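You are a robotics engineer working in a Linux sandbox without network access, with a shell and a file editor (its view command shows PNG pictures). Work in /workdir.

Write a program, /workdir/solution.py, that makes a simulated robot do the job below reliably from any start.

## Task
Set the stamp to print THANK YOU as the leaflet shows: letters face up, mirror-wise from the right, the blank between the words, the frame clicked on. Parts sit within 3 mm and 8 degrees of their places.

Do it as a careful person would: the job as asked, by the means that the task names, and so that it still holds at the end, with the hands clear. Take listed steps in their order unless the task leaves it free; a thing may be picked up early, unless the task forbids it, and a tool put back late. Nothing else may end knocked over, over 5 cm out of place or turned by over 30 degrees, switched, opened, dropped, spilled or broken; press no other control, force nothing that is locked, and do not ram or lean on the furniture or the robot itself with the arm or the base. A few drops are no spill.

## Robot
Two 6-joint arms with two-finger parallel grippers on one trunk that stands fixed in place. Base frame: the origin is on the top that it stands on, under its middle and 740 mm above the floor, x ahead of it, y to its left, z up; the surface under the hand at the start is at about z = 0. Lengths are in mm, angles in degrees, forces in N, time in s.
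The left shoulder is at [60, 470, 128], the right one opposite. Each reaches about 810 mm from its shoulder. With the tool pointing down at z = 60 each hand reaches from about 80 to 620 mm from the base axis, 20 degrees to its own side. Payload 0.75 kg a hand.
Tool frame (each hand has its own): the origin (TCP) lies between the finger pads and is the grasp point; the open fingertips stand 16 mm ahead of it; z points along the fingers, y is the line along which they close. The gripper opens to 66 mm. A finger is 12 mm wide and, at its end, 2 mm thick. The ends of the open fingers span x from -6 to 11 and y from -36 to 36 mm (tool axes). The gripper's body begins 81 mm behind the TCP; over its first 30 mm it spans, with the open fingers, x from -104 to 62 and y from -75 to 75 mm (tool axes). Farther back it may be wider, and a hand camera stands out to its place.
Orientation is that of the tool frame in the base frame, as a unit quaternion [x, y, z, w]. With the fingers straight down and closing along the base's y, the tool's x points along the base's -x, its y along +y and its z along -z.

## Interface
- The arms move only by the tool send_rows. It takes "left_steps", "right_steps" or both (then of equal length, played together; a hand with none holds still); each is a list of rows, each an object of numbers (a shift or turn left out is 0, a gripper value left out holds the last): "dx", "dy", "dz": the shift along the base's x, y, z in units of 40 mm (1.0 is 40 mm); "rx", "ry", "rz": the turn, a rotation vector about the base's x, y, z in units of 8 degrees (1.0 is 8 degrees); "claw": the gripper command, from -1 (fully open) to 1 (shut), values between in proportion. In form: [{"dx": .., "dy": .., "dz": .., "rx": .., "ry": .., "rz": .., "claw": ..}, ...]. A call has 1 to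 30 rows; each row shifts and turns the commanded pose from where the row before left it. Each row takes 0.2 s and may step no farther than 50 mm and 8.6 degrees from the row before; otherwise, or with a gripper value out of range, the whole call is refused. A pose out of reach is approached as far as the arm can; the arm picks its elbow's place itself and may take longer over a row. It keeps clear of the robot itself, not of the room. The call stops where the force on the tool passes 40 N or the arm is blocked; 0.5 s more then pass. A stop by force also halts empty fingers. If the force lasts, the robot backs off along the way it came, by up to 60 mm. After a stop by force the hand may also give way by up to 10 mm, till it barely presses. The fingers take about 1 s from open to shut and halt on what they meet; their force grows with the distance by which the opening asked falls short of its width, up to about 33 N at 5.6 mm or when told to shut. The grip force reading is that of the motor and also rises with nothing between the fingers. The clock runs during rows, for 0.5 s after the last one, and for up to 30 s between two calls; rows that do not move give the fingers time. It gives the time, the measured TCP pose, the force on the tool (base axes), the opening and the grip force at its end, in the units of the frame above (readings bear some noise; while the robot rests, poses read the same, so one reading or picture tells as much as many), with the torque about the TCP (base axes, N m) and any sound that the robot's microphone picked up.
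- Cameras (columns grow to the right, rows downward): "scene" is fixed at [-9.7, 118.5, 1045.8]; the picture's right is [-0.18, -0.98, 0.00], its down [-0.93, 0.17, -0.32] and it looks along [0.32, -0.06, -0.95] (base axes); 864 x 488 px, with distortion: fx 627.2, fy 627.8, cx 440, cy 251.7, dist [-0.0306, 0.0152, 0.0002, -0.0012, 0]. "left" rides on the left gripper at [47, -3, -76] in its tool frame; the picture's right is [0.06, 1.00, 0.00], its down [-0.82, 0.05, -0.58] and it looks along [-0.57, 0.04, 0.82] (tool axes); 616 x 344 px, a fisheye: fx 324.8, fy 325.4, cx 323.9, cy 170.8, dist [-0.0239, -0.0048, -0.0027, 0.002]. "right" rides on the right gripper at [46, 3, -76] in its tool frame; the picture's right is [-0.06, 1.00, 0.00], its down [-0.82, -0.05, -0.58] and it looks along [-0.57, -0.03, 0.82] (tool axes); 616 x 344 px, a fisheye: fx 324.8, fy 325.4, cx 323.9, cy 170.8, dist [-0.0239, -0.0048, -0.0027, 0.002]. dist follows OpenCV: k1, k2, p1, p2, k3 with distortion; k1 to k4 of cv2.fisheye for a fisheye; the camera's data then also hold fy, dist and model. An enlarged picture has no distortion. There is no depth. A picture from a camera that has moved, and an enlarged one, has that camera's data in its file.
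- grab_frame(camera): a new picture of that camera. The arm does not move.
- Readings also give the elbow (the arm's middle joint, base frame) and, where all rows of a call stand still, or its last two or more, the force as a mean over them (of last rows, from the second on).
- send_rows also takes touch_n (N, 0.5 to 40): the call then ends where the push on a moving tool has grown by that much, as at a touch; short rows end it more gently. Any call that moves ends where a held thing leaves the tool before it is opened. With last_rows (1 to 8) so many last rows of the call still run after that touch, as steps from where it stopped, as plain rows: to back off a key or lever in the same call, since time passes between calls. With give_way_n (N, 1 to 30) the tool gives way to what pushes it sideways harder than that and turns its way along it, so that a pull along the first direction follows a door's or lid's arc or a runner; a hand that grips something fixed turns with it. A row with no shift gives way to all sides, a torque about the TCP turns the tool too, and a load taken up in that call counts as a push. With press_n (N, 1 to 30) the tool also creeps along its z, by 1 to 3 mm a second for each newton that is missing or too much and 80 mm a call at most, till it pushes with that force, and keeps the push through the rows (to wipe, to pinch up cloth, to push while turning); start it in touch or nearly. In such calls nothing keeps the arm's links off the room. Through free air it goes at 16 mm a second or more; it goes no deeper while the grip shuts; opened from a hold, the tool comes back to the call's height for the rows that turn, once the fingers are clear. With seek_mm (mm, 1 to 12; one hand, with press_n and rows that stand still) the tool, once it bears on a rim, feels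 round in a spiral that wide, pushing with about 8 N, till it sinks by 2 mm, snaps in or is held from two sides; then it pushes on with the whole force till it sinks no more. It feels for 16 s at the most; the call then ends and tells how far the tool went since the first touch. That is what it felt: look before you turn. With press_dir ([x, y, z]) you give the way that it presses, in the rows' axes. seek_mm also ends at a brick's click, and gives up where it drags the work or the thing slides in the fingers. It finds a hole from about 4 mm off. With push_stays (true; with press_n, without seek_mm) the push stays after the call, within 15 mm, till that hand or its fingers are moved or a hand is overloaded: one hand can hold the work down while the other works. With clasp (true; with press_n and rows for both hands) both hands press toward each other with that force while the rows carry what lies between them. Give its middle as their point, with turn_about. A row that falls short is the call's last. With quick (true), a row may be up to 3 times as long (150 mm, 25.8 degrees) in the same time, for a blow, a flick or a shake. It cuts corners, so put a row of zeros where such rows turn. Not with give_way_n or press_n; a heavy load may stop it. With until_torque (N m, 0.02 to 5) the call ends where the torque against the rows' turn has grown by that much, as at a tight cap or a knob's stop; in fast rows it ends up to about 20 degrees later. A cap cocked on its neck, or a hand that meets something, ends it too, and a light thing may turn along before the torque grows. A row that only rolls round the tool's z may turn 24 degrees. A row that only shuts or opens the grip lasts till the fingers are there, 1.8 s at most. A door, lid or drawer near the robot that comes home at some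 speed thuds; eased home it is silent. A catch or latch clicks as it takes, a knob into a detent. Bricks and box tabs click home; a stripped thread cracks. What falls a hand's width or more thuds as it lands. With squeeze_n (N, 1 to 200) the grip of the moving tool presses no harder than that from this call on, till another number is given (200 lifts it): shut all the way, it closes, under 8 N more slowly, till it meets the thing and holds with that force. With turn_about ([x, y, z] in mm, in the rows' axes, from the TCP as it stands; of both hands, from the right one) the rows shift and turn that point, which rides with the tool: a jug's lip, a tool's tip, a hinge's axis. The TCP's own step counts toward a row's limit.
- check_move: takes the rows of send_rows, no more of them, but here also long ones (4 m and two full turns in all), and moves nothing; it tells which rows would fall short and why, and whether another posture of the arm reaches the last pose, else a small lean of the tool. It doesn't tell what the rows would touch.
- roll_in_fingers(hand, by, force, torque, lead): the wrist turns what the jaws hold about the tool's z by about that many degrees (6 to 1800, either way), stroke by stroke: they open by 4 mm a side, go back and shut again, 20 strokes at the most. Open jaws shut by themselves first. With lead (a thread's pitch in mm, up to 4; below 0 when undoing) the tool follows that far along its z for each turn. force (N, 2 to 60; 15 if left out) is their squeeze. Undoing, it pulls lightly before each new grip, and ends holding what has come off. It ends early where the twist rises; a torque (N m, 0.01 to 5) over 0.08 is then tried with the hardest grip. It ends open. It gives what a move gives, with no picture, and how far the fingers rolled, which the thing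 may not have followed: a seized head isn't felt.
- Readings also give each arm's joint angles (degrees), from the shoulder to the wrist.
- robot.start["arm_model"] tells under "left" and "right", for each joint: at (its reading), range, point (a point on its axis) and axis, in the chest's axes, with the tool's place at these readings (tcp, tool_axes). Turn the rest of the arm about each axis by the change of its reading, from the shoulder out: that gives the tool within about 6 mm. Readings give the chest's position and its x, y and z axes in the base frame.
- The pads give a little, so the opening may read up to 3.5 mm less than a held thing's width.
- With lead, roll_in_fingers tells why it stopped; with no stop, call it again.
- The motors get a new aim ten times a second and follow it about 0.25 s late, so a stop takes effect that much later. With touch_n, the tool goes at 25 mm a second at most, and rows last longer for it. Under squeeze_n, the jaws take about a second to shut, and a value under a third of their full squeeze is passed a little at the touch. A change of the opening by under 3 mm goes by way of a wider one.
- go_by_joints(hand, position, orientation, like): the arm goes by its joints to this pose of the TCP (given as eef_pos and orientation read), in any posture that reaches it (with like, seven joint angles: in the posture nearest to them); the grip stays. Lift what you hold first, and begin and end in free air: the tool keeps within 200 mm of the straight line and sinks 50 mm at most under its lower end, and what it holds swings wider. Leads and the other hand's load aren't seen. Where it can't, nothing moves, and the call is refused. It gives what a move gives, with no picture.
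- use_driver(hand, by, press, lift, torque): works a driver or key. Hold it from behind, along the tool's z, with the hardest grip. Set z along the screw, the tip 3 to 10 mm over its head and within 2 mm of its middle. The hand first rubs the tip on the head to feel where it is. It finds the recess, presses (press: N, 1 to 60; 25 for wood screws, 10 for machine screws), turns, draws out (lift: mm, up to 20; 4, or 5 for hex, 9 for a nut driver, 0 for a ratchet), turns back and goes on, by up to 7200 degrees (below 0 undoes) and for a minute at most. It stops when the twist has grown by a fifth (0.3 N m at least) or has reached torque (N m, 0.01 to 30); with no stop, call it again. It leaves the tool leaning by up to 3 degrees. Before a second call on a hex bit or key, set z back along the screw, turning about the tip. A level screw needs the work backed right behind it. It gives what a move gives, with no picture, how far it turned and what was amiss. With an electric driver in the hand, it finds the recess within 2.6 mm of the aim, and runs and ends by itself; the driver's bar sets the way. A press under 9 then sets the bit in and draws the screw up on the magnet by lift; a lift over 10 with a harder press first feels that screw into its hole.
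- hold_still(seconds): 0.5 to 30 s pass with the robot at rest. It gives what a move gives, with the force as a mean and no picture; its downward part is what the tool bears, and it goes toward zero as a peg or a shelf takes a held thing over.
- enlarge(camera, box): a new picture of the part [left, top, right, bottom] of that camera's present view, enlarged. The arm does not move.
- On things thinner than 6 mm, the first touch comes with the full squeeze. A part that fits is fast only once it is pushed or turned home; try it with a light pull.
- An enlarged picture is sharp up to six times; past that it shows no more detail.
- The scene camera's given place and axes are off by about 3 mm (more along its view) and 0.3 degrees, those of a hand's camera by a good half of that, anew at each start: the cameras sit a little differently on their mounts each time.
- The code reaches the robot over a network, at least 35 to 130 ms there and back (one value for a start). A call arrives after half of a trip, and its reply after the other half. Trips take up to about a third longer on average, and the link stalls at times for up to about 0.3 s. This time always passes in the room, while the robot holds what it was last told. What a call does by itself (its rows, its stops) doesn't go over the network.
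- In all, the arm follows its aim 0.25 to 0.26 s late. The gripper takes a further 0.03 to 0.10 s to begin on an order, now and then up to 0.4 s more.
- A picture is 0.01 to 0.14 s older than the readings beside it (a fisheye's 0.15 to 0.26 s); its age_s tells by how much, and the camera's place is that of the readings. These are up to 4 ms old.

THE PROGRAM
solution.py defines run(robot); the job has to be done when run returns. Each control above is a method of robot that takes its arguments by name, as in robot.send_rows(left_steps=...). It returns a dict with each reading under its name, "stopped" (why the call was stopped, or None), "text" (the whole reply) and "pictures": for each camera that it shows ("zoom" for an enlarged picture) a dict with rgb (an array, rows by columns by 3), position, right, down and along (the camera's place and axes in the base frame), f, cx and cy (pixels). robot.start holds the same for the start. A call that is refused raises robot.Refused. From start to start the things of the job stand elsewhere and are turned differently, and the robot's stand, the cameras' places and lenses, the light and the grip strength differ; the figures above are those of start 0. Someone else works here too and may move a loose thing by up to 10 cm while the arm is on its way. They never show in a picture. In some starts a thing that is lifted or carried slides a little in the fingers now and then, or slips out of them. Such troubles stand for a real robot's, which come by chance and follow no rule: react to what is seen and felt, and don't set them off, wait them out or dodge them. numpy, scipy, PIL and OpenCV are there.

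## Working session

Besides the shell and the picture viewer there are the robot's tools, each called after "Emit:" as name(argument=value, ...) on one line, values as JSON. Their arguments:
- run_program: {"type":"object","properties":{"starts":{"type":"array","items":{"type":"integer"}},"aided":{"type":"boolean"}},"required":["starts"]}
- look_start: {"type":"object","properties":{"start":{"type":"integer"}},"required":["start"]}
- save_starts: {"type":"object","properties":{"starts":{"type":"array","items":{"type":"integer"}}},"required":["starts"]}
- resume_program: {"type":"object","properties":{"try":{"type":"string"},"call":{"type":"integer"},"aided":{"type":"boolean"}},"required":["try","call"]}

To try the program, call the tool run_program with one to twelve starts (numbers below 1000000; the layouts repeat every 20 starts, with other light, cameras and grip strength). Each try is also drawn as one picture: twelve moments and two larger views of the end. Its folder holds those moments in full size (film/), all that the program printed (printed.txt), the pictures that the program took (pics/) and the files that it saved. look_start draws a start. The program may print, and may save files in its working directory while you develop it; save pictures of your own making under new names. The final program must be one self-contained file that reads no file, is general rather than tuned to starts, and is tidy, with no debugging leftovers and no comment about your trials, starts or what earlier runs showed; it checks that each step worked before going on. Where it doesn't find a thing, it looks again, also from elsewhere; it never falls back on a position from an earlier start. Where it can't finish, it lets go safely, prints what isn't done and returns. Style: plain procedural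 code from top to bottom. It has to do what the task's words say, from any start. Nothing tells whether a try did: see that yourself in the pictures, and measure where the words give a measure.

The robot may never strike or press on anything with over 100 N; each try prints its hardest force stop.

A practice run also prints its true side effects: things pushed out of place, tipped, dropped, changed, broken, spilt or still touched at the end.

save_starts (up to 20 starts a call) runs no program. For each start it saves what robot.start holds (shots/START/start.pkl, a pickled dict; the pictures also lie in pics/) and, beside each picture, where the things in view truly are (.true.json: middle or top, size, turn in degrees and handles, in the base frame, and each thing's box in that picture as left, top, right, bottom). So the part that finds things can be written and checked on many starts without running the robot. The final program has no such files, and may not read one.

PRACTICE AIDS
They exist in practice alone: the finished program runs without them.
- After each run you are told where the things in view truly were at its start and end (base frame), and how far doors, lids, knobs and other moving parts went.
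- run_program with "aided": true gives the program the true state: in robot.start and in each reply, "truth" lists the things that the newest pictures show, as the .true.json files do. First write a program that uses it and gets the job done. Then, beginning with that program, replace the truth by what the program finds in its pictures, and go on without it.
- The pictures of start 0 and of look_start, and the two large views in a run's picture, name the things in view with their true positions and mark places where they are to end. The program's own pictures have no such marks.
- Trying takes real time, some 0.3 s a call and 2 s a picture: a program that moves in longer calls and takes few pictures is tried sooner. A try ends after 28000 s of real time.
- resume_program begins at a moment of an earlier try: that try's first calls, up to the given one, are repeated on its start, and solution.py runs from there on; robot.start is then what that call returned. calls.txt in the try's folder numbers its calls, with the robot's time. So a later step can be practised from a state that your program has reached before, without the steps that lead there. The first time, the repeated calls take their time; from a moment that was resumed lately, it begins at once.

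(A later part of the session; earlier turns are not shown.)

```bash
cd /workdir; cat dev/src/10_base.py dev/src/20_models.py dev/src/45_plan.py | cut -c1-160
```

```text
"""Set the stamp to THANK YOU and click the frame on.

Lengths are in mm and angles in degrees. A pose is a 4 x 4 matrix in the base frame.
"""
from functools import cache
from itertools import pairwise, product
from types import SimpleNamespace as Record

import cv2
import numpy as np
from numpy.lib.stride_tricks import sliding_window_view
from scipy.spatial.transform import Rotation

EX, EY, EZ = np.eye(3)
inv = np.linalg.inv
norm = np.linalg.norm


# ---------------------------------------------------------------- poses

def pose(place=(0, 0, 0), axes=np.eye(3)):
    T = np.eye(4)
    T[:3, :3], T[:3, 3] = axes, place
    return T


def turn(vector):
    return cv2.Rodrigues(np.radians(np.array(vector, float)))[0]


def spin(vector):
    return pose(axes=turn(vector))


def apply(T, points):
    return np.asarray(points) @ T[:3, :3].T + T[:3, 3]


def difference(A, B):
    """The shift and the rotation vector that take pose B to pose A."""
    rotation = Rotation.from_matrix(A[:3, :3] @ B[:3, :3].T)
    return np.r_[A[:3, 3] - B[:3, 3], rotation.as_rotvec(degrees=True)]


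def moved(T, step):
    return pose(T[:3, 3] + step[:3], turn(step[3:]) @ T[:3, :3])


def raised(T, height):
    return pose(height * EZ) @ T


def angle(a, b):
    return np.degrees(np.arctan2(norm(np.cross(a, b)), np.dot(a, b)))


def heading(T):
    return np.degrees(np.arctan2(T[1, 0], T[0, 0]))


def corners(low, high):
    return np.array(list(product(*zip(low, high))), float)
# ---------------------------------------------------------------- shapes of the parts
# A block's origin is the middle of its foot's underside; its y is the letter's "up".
# The holder's origin is the middle of the pocket row on its top; the label lies toward -y.
# The origins of the frame and of the board are the middles of their tops.
# The leaflet's origin is the middle of its page's lower edge; its y runs up the page.

WORD = ["T", "H", "A", "N", "K", "blank", "Y", "O", "U"]
PARTS = WORD + ["frame"]
SPARES = {"S", "L", "E"}
SYMMETRIC = {"N", "O", "blank", "frame", None}
PITCH = 18.8
POCKET_DEPTH = 12.0
HOLDER_HEIGHT = 26.0
BOARD_HEIGHT = 9.0
LETTER_HEIGHT = 29.3
FRAME_THICKNESS = 6.0
PIN_X, PIN_HEIGHT = 95.2, 6.0
BATTEN_HEIGHT = 8.0
BLOCK_MIDDLE = np.array([0, 0, 14.0])
BLOCK_CORNERS = np.vstack([corners((-7.2, -10.4, 0), (7.2, 10.4, 11.6)), corners((-6.9, -7.4, 26), (6.9, 7.4, 28.1)),
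                           corners((-4, -5, 29), (4, 5, LETTER_HEIGHT))])
BLOCK_INSIDE = np.array(list(product((-5, 0, 5), (-5, 0, 5), (3, 9, 15, 22))), float)
RESTING_TILTS = 0 * EX, 90 * EY, -90 * EY, 101 * EX, -101 * EX, 180 * EX
FRAME_CORNERS = corners((-104, -20, -FRAME_THICKNESS), (104, 20, 0))
HOLDER_UNDERSIDE = np.array(list(product(range(-105, 106, 15), (-40, 24), [-HOLDER_HEIGHT])), float)
LABEL_MARGINS = np.array(list(product(range(-56, 57, 4), (-37, -25), [-17.6])), float)
BOARD_BOX = (-310, -120, -BOARD_HEIGHT), (310, 120, 0)


def mirrored(half):
    return half + [(-x, y) for x, y in half[::-1] if x]


def oval(a, b, y=0, start=0, stop=360, count=16):
    t = np.radians(np.linspace(start, stop, count, endpoint=stop - start != 360))
    c, s = np.cos(t), np.sin(t)
    return list(zip(a * np.sign(c) * abs(c) ** .9, y + b * np.sign(s) * abs(s) ** .9))


# Outlines of the mirrored type, as seen from above.
GLYPHS = {
    "T": [mirrored([(4.16, 5.58), (4.16, 3.79), (1.01, 3.79), (1.01, -5.58)])],
    "H": [mirrored([(2.16, 1.2), (2.16, 5.58), (4.19, 5.58), (4.19, -5.58), (2.16, -5.58), (2.16, -.77)])],
    "A": [mirrored([(1.23, 5.58), (4.79, -5.58), (2.77, -5.58), (1.9, -2.73)]),
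          [(0, 3.93), (1.39, -.95), (-1.39, -.95)]],
    "N": [[(4.18, 5.58), (1.8, 5.58), (-2.41, -2.96), (-2.41, 5.58), (-4.18, 5.58), (-4.18, -5.58),
           (-1.8, -5.58), (2.41, 2.96), (2.41, -5.58), (4.18, -5.58)]],
    "K": [[(4.57, 5.58), (2.52, 5.58), (2.52, .56), (-1.9, 5.58), (-4.26, 5.58), (-.05, .87),
           (-4.57, -5.58), (-2.21, -5.58), (1.34, -.43), (2.52, -1.48), (2.52, -5.58), (4.57, -5.58)]],
    "Y": [mirrored([(0, .87), (2.34, 5.58), (4.5, 5.58), (1.03, -1.02), (1.03, -5.58)])],
    "O": [oval(4.95, 5.61, count=20), oval(2.84, 3.79)],
    "U": [[(-4.26, 5.58)] + oval(4.28, 4.39, -1.22, 180, 360, 9) + [(4.26, 5.58), (2.23, 5.58)]
          + oval(2.23, 2.55, -1.17, 360, 180, 7) + [(-2.23, 5.58)]],
    "S": [[(-4.01, 2.96), (-2.98, 4.79), (-1.54, 5.46), (0, 5.61), (1.75, 5.36), (3.18, 4.39), (3.85, 2.65),
           (3.29, .92), (1.85, -.2), (-1.34, -1.17), (-2.26, -2.14), (-1.85, -3.37), (0, -3.83), (1.64, -3.42),
           (2.36, -2.24), (4.26, -2.55), (3.29, -4.49), (1.85, -5.36), (0, -5.61), (-2.05, -5.3), (-3.59, -4.18),
           (-4.28, -2.35), (-3.7, -.51), (-2.05, .61), (1.03, 1.48), (1.85, 2.55), (1.44, 3.57), (0, 3.98),
           (-1.44, 3.62), (-2.11, 2.65)]],
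    "L": [[(3.62, 5.58), (1.54, 5.58), (1.54, -3.75), (-3.62, -3.75), (-3.62, -5.58), (3.62, -5.58)]],
    "E": [[(4.06, 5.58), (-3.7, 5.58), (-3.7, 3.77), (1.95, 3.77), (1.95, .97), (-3.29, .97), (-3.29, -.84),
           (1.95, -.84), (1.95, -3.75), (-4.06, -3.75), (-4.06, -5.58), (4.06, -5.58)]],
}


def edge(a, b, face1=EZ, face2=EZ, radius=0, spacing=1.5, weight=1):
    """Points along an edge. Columns: place, direction, the two face normals, radius, weight."""
    a, b = np.array(a, float), np.array(b, float)
    length = norm(b - a)
    along = (b - a) / length
    trim = min(radius + .4, length / 4)
    count = max(1, round((length - 2 * trim) / spacing))
    steps = trim + (length - 2 * trim) * (np.arange(count) + .5) / count
    points = a + steps[:, None] * along - radius * (face1 + face2)
    rest = np.r_[along, face1, face2, radius, weight * min(1, length / spacing)]
    return np.hstack([points, np.tile(rest, (count, 1))])


def polygon_edges(points, z, **style):
    return [edge((*a, z), (*b, z), **style) for a, b in zip(points, points[1:] + points[:1])]


def rectangle_edges(x0, x1, y0, y1, z, **style):
    return polygon_edges([(x0, y0), (x1, y0), (x1, y1), (x0, y1)], z, **style)


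def box_edges(low, high, top=True, bottom=True, **style):
    ends, edges = np.array([low, high], float), []
    for k, si, sj in product(range(3), (0, 1), (0, 1)):
        i, j = (k + 1) % 3, (k + 2) % 3
        a, b = ends.copy()
        a[[i, j]] = b[[i, j]] = ends[si, i], ends[sj, j]
        if k == 2 or (top if a[2] == high[2] else bottom):
            edges.append(edge(a, b, np.eye(3)[i] * (2 * si - 1), np.eye(3)[j] * (2 * sj - 1), **style))
    return edges


def shape(edges, boxes=(), border=None):
    """A part: its edges, the boxes that it fills, and for a large one pairs of points across its border."""
    return Record(edges=np.vstack(edges), border=border,
                  boxes=[(np.add(low, shrink), np.subtract(high, shrink)) for low, high, shrink in boxes])


def border(half, band, tone, middle=(0, 0)):
    """Points just inside and outside a rectangle, and the mix of red, green and blue that is higher inside."""
    ring = np.vstack(rectangle_edges(-1, 1, -1, 1, 0, spacing=.08))[:, :3]
    inside, outside = (ring * [*np.add(half, offset), 0] + [*middle, 0] for offset in (-band, 2 * band))
    return Record(inside=inside, outside=outside, tone=tone, least=0)


def holder_ends():
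    """Where the holder's teal gives way to the label, to a pin or to the ground: all that its pockets don't repeat."""
    pairs = [((65, y, -19), (58, y, -17.6)) for y in range(-38, -25, 2)]
    pairs += [((100, y, 0), (113, y, z)) for y, z in product((-15, -8, 8, 15), (0, -HOLDER_HEIGHT))]
    pairs += [((100, y, -19), (114, y, -HOLDER_HEIGHT)) for y in (-37, -31)]
    pairs += [((PIN_X + x, y, 0), (PIN_X + x / 5, y / 12, PIN_HEIGHT)) for x, y in product((-4, 4), (-9, 9))]
    inside, outside = np.vstack([pairs, np.multiply(pairs, (-1, 1, 1))]).transpose(1, 0, 2)
    return Record(inside=inside, outside=outside, tone=(-2, 1, 1), least=.45)


@cache
def block_shape(letter):
    """A block; with the letter None, one whose letter is not known."""
    foot, head = ((-7.15, -10.6, 0), (7.15, 10.6, 11.65)), ((-7.2, -7.52, 11.65), (7.2, 7.52, 26.3))
    pad = (-6.88, -7.36, 26.3), (6.88, 7.36, 28.15)
    edges = box_edges(*foot, radius=1.3) + box_edges(*head, top=letter == "blank", bottom=False, radius=.95)
    edges += [edge((-6.5, 7.52 * s, 11.65), (6.5, 7.52 * s, 11.65), s * EY, EZ) for s in (1, -1)]
    boxes = [(*foot, .55), ((*head[0][:2], 0), head[1], .4)]
    if letter != "blank":
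        edges += box_edges(*pad, bottom=False)
        for out, across in ((EX, EY), (-EX, EY), (EY, EX), (-EY, EX)):
            middle, half = out * pad[1] + pad[0][2] * EZ, across * pad[1]
            edges.append(edge(middle - half, middle + half, out, out))
        boxes.append(((*pad[0][:2], 25), pad[1], .05))
    for outline in GLYPHS.get(letter, []):
        edges += polygon_edges(outline, LETTER_HEIGHT)
    return shape(edges, boxes)


def seat(name):
    """The pose of a part in the holder: the word's first letter is on the right."""
    return pose((0, 0, FRAME_THICKNESS) if name == "frame" else ((4 - WORD.index(name)) * PITCH, 0, -POCKET_DEPTH))


@cache
def holder_shape(seated=()):
    """The holder, with the parts of these names in their seats."""
    body, plate = ((-104, -20, -17.6), (104, 20, 0)), ((-108.4, -42.1, -HOLDER_HEIGHT), (108.4, 26, -19))
    edges = box_edges(*body, bottom=False, spacing=4) + box_edges(*plate, radius=2, spacing=6, weight=.4)
    edges += rectangle_edges(-60.1, 60.1, -39.5, -22.4, -17.6, spacing=3)
    boxes = [(*body, .1), (*plate, .7)]
    for x in PITCH * np.arange(-4, 5):
        edges += rectangle_edges(x - 7.92, x + 7.92, -11.49, 11.49, 0, spacing=3)
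    for name in seated:
        part, place = shape_of(name), seat(name)[:3, 3]
        lowest, weight = {"frame": (-1, 1), "blank": (25, .4)}.get(name, (28, .4))
        edges.append(part.edges[part.edges[:, 2] > lowest] * np.r_[np.ones(13), weight] + np.r_[place, np.zeros(11)])
        boxes += [(low + place, high + place, 0) for low, high in part.boxes]
    return shape(edges, boxes, holder_ends())


@cache
def frame_shape():
    edges = box_edges((-104, -20, -FRAME_THICKNESS), (104, 20, 0), spacing=4)
    edges += rectangle_edges(-83.5, 83.5, -8.5, 8.5, 0, spacing=4)
    boxes = []
    for s in (1, -1):
        edges += rectangle_edges(-82.2, 82.2, 14.5 * s - 1, 14.5 * s + 1, 0, spacing=6)
        edges += polygon_edges([(PIN_X * s + x, y) for x, y in oval(3.55, 3.55, count=12)], 0)
        boxes.append(((-104, 14.25 * s - 5.75, -FRAME_THICKNESS), (104, 14.25 * s + 5.75, 0), .1))
        boxes.append(((93.75 * s - 10.25, -20, -FRAME_THICKNESS), (93.75 * s + 10.25, 20, 0), .1))
    return shape(edges, boxes, border((104, 20), 3, (0, 0, 1)))


@cache
def board_shape():
    edges = []
    for s, z in product((1, -1), (0, -BOARD_HEIGHT)):
        edges += [edge((-310, 120 * s, z), (310, 120 * s, z), EY * s, EY * s if z else EZ, spacing=10),
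                  edge((310 * s, -120, z), (310 * s, 120, z), EX * s, EX * s if z else EZ, spacing=4)]
    battens = [((x - 5, y - 29, 0), (x + 5, y + 29, BATTEN_HEIGHT), 0) for x, y in product((-59, 59), (-45, 45))]
    return shape(edges, battens, border(BOARD_BOX[1][:2], 10, (-1, 0, 1)))


@cache
def leaflet_shape():
    edges = rectangle_edges(-210, 210, 0, 305, 0, spacing=6) + rectangle_edges(55, 196, 53, 97, 0, spacing=6)
    rules = (-201, 142, 201, 142), (-100, 8, -100, 274), (51, 8, 51, 142), (0, 142, 0, 274), (100, 142, 100, 274)
    edges += [edge((x0, y0, 0), (x1, y1, 0), spacing=12) for x0, y0, x1, y1 in rules]
    return shape(edges, [((-210, 0, -4), (210, 305, 0), .5)], border((210, 152), 4, (0, 0, 1), (0, 152)))


def shape_of(name):
    return frame_shape() if name == "frame" else block_shape(name)


def corners_of(name):
    return FRAME_CORNERS if name == "frame" else BLOCK_CORNERS


@cache
def hand_points(opening):
    """Points of the hand in the tool's frame, each with the gap that it has to keep."""
    points = []
    for back, across, side, outer in product((0, 4, 8, 13, 19, 26, 34, 43, 53, 64), (-1, 0, 1), (1, -1), (0, 1)):
        half_width, thickness = 5 + .22 * back, 2 + .24 * back + .003 * back ** 2
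        points.append((3 + across * half_width, side * (opening / 2 + outer * thickness), 16 - back, .07 * back))
    rail, wrist_body = ((-22, -76, -100), (28, 76, -77)), ((-34, -34, -230), (34, 34, -100))
    camera, housing = ((30, -16, -100), (58, 16, -77)), ((-108, -26, -140), (-34, 26, -100))
    for low, high in (rail, wrist_body, camera, housing):
        axes = [np.linspace(a, b, (b - a) // 18 + 2) for a, b in zip(low, high)]
        points += [(*point, 7) for point in product(*axes)]
    return np.array(points)


def fingers_shape(opening):
    """The fingers' outline as the hand camera sees it, in the tool's frame."""
    edges = []
    for s in (1, -1):
        inner, outer = s * opening / 2, s * (opening / 2 + 2)
        edges += [edge((-1.8, inner, 16), (-8.4, inner + .3 * s, -20), -EZ, -EZ),
                  edge((8.05, outer, 16), (17.15, outer + 8.75 * s, -20), EX, EX),
                  edge((-1.8, inner, 16), (8.05, inner, 16), -EZ, -EZ, spacing=.5)]
    return shape(edges)


# ---------------------------------------------------------------- choosing grips and places

WORK_AREA = (40, -410), (520, 410)
LOOK_BACK = pose((5, 0, -60))


def grid(step, area=WORK_AREA):
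    axes = [np.linspace(a, b, 2 * int(np.ceil((b - a) / step)) + 1)[1::2] for a, b in zip(*area)]
    return np.array([(x, y, 0) for x, y in product(*axes)])


def board_margin(job, points):
    """How far inside the board's outline the points lie."""
    return (BOARD_BOX[1][:2] - abs(apply(inv(job.board), points)[..., :2])).min(-1)


def surface(job, point):
    return BOARD_HEIGHT if board_margin(job, point) > 0 else 0.


def lying_on(height, T, points=BLOCK_CORNERS):
    """The pose, lowered or lifted till the lowest of its points is at this height."""
    return raised(T, height - apply(T, points)[:, 2].min())


def known_parts(job, ignored=None):
    """The shapes and poses of the things that have been found."""
    things = [thing for thing in job.blocks + [job.frame] if thing is not None and thing is not ignored]
    parts = [(holder_shape(job.seated), job.holder), (leaflet_shape(), job.leaflet)]
    return [part for part in parts if part[1] is not None] + [(shape_of(thing.name), thing.pose) for thing in things]


def obstacles(job, ignored=None, floor=True):
    """Boxes to keep out of, a little narrower after each dead end.

    Beside the work area, nothing has been looked at, so the hands stay high there.
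    """
    boxes = [(T, *box) for part, T in known_parts(job, ignored) + [(board_shape(), job.board)] for box in part.boxes]
    boxes += [(np.eye(4), (-45, -45, 0), (45, 45, 90)), (np.eye(4), (-25, -25, 0), (25, 25, 900))]
    if job.leaflet is None:
        boxes.append((pose(WORK_AREA[1][0] * EX), (0, -400, 0), (300, 400, 280)))
    else:
        boxes.append((job.leaflet, (-216, 20, -60), (216, 311, 6)))
    for arm in job.arms:
        foot = pose(arm.points[1] * [1, 1, 0])
        boxes += [(foot, (-60, -60, 0), (60, 60, 165)), (foot, (-85, -85, 0), (85, 85, 20))]
        side = max([WORK_AREA[1][1]] + [arm.side * block.pose[1, 3] + 30 for block in job.blocks])
        boxes.append((pose((350, arm.side * (side + 200), 0)), (-160, -200, 0), (250, 200, 52)))
        boxes.append((foot @ pose((0, 240 * arm.side, 0)), (-900, -100, 0), (900, 100, 900)))
    if floor:
        boxes += [(np.eye(4), (-900, -900, -500), (900, 900, 0)), (job.board, *BOARD_BOX)]
    poses, lows, highs = (np.array(column, float) for column in zip(*boxes))
    halves = np.maximum((highs - lows) / 2 - 2 * job.dead_ends * (EX + EY), 1)
    return Record(into=inv(poses), middles=(lows + highs) / 2, halves=halves, efforts={}, failures=job.failures)


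def distances(walls, points):
    local = points @ walls.into[:, :3, :3].transpose(0, 2, 1) + (walls.into[:, :3, 3] - walls.middles)[:, None]
    outside = np.maximum(abs(local) - walls.halves[:, None], 0)
    return np.sqrt(np.einsum("knj,knj->kn", outside, outside).min(0))


def clearance(walls, T, opening):
    points = hand_points(opening)
    return (distances(walls, apply(T, points[:, :3])) - points[:, 3]).min()


@cache
def block_grips():
    """Poses of the tool on a block. Only those that close along its y leave room for its neighbours."""
    grips = []
    for yaw, pitch, back in product((0, 90, 180, 270), range(-180, 180, 6), (0, 4)):
        across = yaw % 180 == 90
        on_foot = not across and abs(pitch) > 96
        cos, sin = np.cos(np.radians(pitch)), np.sin(np.radians(pitch))
        height = 14 + 7.5 * cos if across else 6.5 if on_foot else 21.7 + 1.8 * sin ** 2
        tool = pose(height * EZ, turn(yaw * EZ) @ turn(pitch * EY) @ DOWN) @ pose((-3, 0, -10.5 - back))
        grips.append(Record(pose=tool, opening=26 + 3 * on_foot, width=14 + 6 * on_foot, sink=0,
                            inserts=not across and abs(pitch) <= 24,
                            cost=2 * back + .3 * np.clip(pitch, 0, 24) + 10 * on_foot))
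    return grips


@cache
def frame_grips():
    """Poses of the tool across the frame, or on one rail. On flat ground the fingers sink till they touch that."""
    spots = [(x, 0) for x in (0, -25, 25, -50, 50, -80, 80)] + list(product((0, -45, 45), (-14.25, 14.25)))
    return [Record(pose=pose((x, y, -depth), turn(yaw * EZ) @ turn(pitch * EY) @ DOWN) @ pose((-3, 0, -16)),
                   opening=21 if y else 54, width=11 if y else 39, sink=(7.5 - depth) * .7,
                   inserts=not y and abs(x) < 60, cost=.4 * abs(x) + 2 * abs(y) + abs(pitch) + 4 * (7.5 - depth))
            for (x, y), yaw, pitch, depth in product(spots, (0, 180), (0, -12, 12, -22), (7.5, 4))]


def grips_of(name):
    return frame_grips() if name == "frame" else block_grips()


def at_carrying_height(T):
    return raised(T, max(0, CARRY_HEIGHT + 30 - T[2, 3]))


def strain(arm, T):
    """The cost of leaning the tool and of stretching the arm."""
    lean, reach = np.degrees(np.arccos(np.clip(-T[2, 2], -1, 1))), stretch(arm, at_carrying_height(T))
    if lean > 46 or reach > LONGEST_STRETCH - 5:
        return np.inf
    return lean / 3 + max(0, lean - 30) + .7 * max(0, reach - 550)


def hindrance(walls, arm, T, opening):
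    """The cost of coming near other things with the tool at T or on its way there, and of earlier failures there."""
    key = arm.hand, opening, T.round(2).tobytes()
    if key not in walls.efforts:
        gap = min(clearance(walls, way, opening) for way in (T, T @ pose(-20 * EZ), T @ LOOK_BACK, raised(T, 30)))
        ways = T, at_carrying_height(T), within_reach(arm, T @ LOOK_BACK)
        possible = gap > .5 and all(posture(arm, way, 8) is not None for way in ways)
        failures = sum(np.exp(-norm(difference(T, other)) / 25) for hand, other in walls.failures if hand == arm.hand)
        walls.efforts[key] = 30 / gap + 25 * failures if possible else np.inf
    return walls.efforts[key]


def cheapest(walls, options):
    """The best of the options (cost, arm, opening, tool poses, anything), with its whole cost; or None."""
    rough = [cost + sum(strain(arm, T) for T in poses) for cost, arm, _, poses, _ in options]
    lowest, best = np.inf, None
    for number in np.argsort(rough):
        cost = rough[number]
        if cost >= lowest:
            break
        _, arm, opening, poses, detail = options[number]
        for T in poses:
            cost += hindrance(walls, arm, T, opening) if cost < lowest else 0
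        if cost < lowest:
            lowest, best = cost, Record(cost=cost, arm=arm, poses=poses, detail=detail)
    return best


def holds(job, thing, T, test=lambda grip: True):
    return [(arm, grip) for arm, grip in product(job.arms, grips_of(thing.name))
            if test(grip) and (T[2, :3] @ grip.pose[:3, 2]) < -.69 and strain(arm, T @ grip.pose) < np.inf]


def plan_insertion(job, walls, thing, T, seats):
    """The best way to take a thing that lies at T straight to one of its seats in the holder."""
    above = pose(4 * EZ) if thing.name == "frame" else np.eye(4)
    return cheapest(walls, [(grip.cost, arm, grip.opening, (T @ grip.pose, job.holder @ above @ goal @ grip.pose),
                             Record(grip=grip, seat=goal))
                            for arm, grip in holds(job, thing, T, lambda grip: grip.inserts) for goal in seats])


def free_poses(job, thing, tilts):
    """Poses in which a thing could rest on clear and level ground."""
    walls, points = obstacles(job, thing, floor=False), corners_of(thing.name)
    outline, centring = shape_of(thing.name).edges[::12, :3], pose(-points.mean(0))
    places = grid(35, ((130, -260), (440, 260)))
    room = distances(walls, places + 20 * EZ)
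    order = np.argsort(norm((places - [270, 0, 0]) * [.06, .12, 0], axis=1) - np.minimum(room, 75))
    chosen, poses = [], []
    for place in places[order]:
        if len(chosen) < 7 and all(norm(place - other) > 60 for other in chosen):
            fitting = []
            for tilt, yaw in product(tilts, range(0, 360, 30)):
                T = lying_on(surface(job, place), pose(place) @ spin(yaw * EZ) @ spin(tilt) @ centring, points)
                margins = board_margin(job, apply(T, outline))
                if (margins.min() > 10 or margins.max() < -14) and distances(walls, apply(T, outline)).min() > 14:
                    fitting.append(T)
            poses += fitting
            chosen += [place] * bool(fitting)
    return poses


def release_pose(thing, rest, held):
    """The tool's pose for setting a thing down; a block is left tipped, to right itself, where that saves lean."""
    tool, points = rest @ inv(held), corners_of(thing.name)
    lean = np.degrees(np.arctan2(tool[2, 0], -tool[2, 2]))
    tip = np.sign(lean) * np.clip(abs(lean) - 32, 0, 16)
    middle = pose(apply(rest, points.mean(0)))
    tool = middle @ spin(-tip * tool[:3, 1]) @ inv(middle) @ tool
    tips = corners((-3, -10, 18), (9, 10, 18))
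    return lying_on(apply(rest, points)[:, 2].min(), tool, np.vstack([apply(held, points), tips])), abs(tip)


def plan_transfer(job, walls, thing, targets):
    """The best way to set a thing down in one of the targets (cost of going on from there, pose)."""
    options = []
    for arm, grip in holds(job, thing, thing.pose):
        for cost, rest in targets:
            if rest[2, :3] @ grip.pose[:3, 2] < -.46:
                tool, tip = release_pose(thing, rest, inv(grip.pose))
                options.append((cost + tip + grip.cost, arm, grip.opening, (thing.pose @ grip.pose, tool),
                                Record(grip=grip, seat=None, rest=rest)))
    return cheapest(walls, options)


def plan_move(job, thing, seats):
    """Straight to the seat if that is easy; else by way of a free place, standing or, failing that, lying."""
    walls = obstacles(job, thing)
    direct = plan_insertion(job, walls, thing, thing.pose, seats)
    if direct and direct.cost < 65:
        return direct
    onward = [(plan_insertion(job, walls, thing, T, seats), T) for T in free_poses(job, thing, RESTING_TILTS[:1])]
    targets = [(25 + plan.cost if seats else 0, T) for plan, T in onward if plan or not seats]
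    plans = [plan for plan in (direct, plan_transfer(job, walls, thing, targets)) if plan]
    if plans or thing.name == "frame":
        return min(plans, key=lambda plan: plan.cost, default=None)
    targets = []
    for T in free_poses(job, thing, RESTING_TILTS[1:5])[::5]:
        righting = holds(job, thing, T, lambda grip: grip.pose[2, 2] < -.5)
        plan = cheapest(walls, [(0, arm, grip.opening, (T @ grip.pose,), None) for arm, grip in righting])
        targets += [(plan.cost, T)] if plan else []
    return plan_transfer(job, walls, thing, targets)


def plan_look(job, point, distance, arms, facing=EZ, along=None):
    """A pose from which a hand camera sees a point, if it can be from the side that faces a direction."""
    walls, options = obstacles(job), []
    for arm, yaw, pitch in product(arms, range(0, 360, 30), (-42, -28, -14, 0, 14)):
        T = pose(point, turn(yaw * EZ) @ turn(pitch * EY) @ DOWN) @ pose((.36 * distance - 20, 0, -distance))
        sight = (T @ arm.mount)[:3, 3] - point
        cost = 2 * max(0, angle(sight, facing) - 45) + 15 * (arm is not job.busy)
        cost += .05 * norm(difference(T, tool_pose(arm))[3:])
        cost += 60 * (distances(walls, point + np.outer(range(24, 100, 6), sight / norm(sight))).min() < 4)
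        if along is not None:
            cost += 30 * abs(T[:3, 1] @ along)
        options.append((cost, arm, FULL_OPENING, (T,), None))
    return cheapest(walls, options)
```

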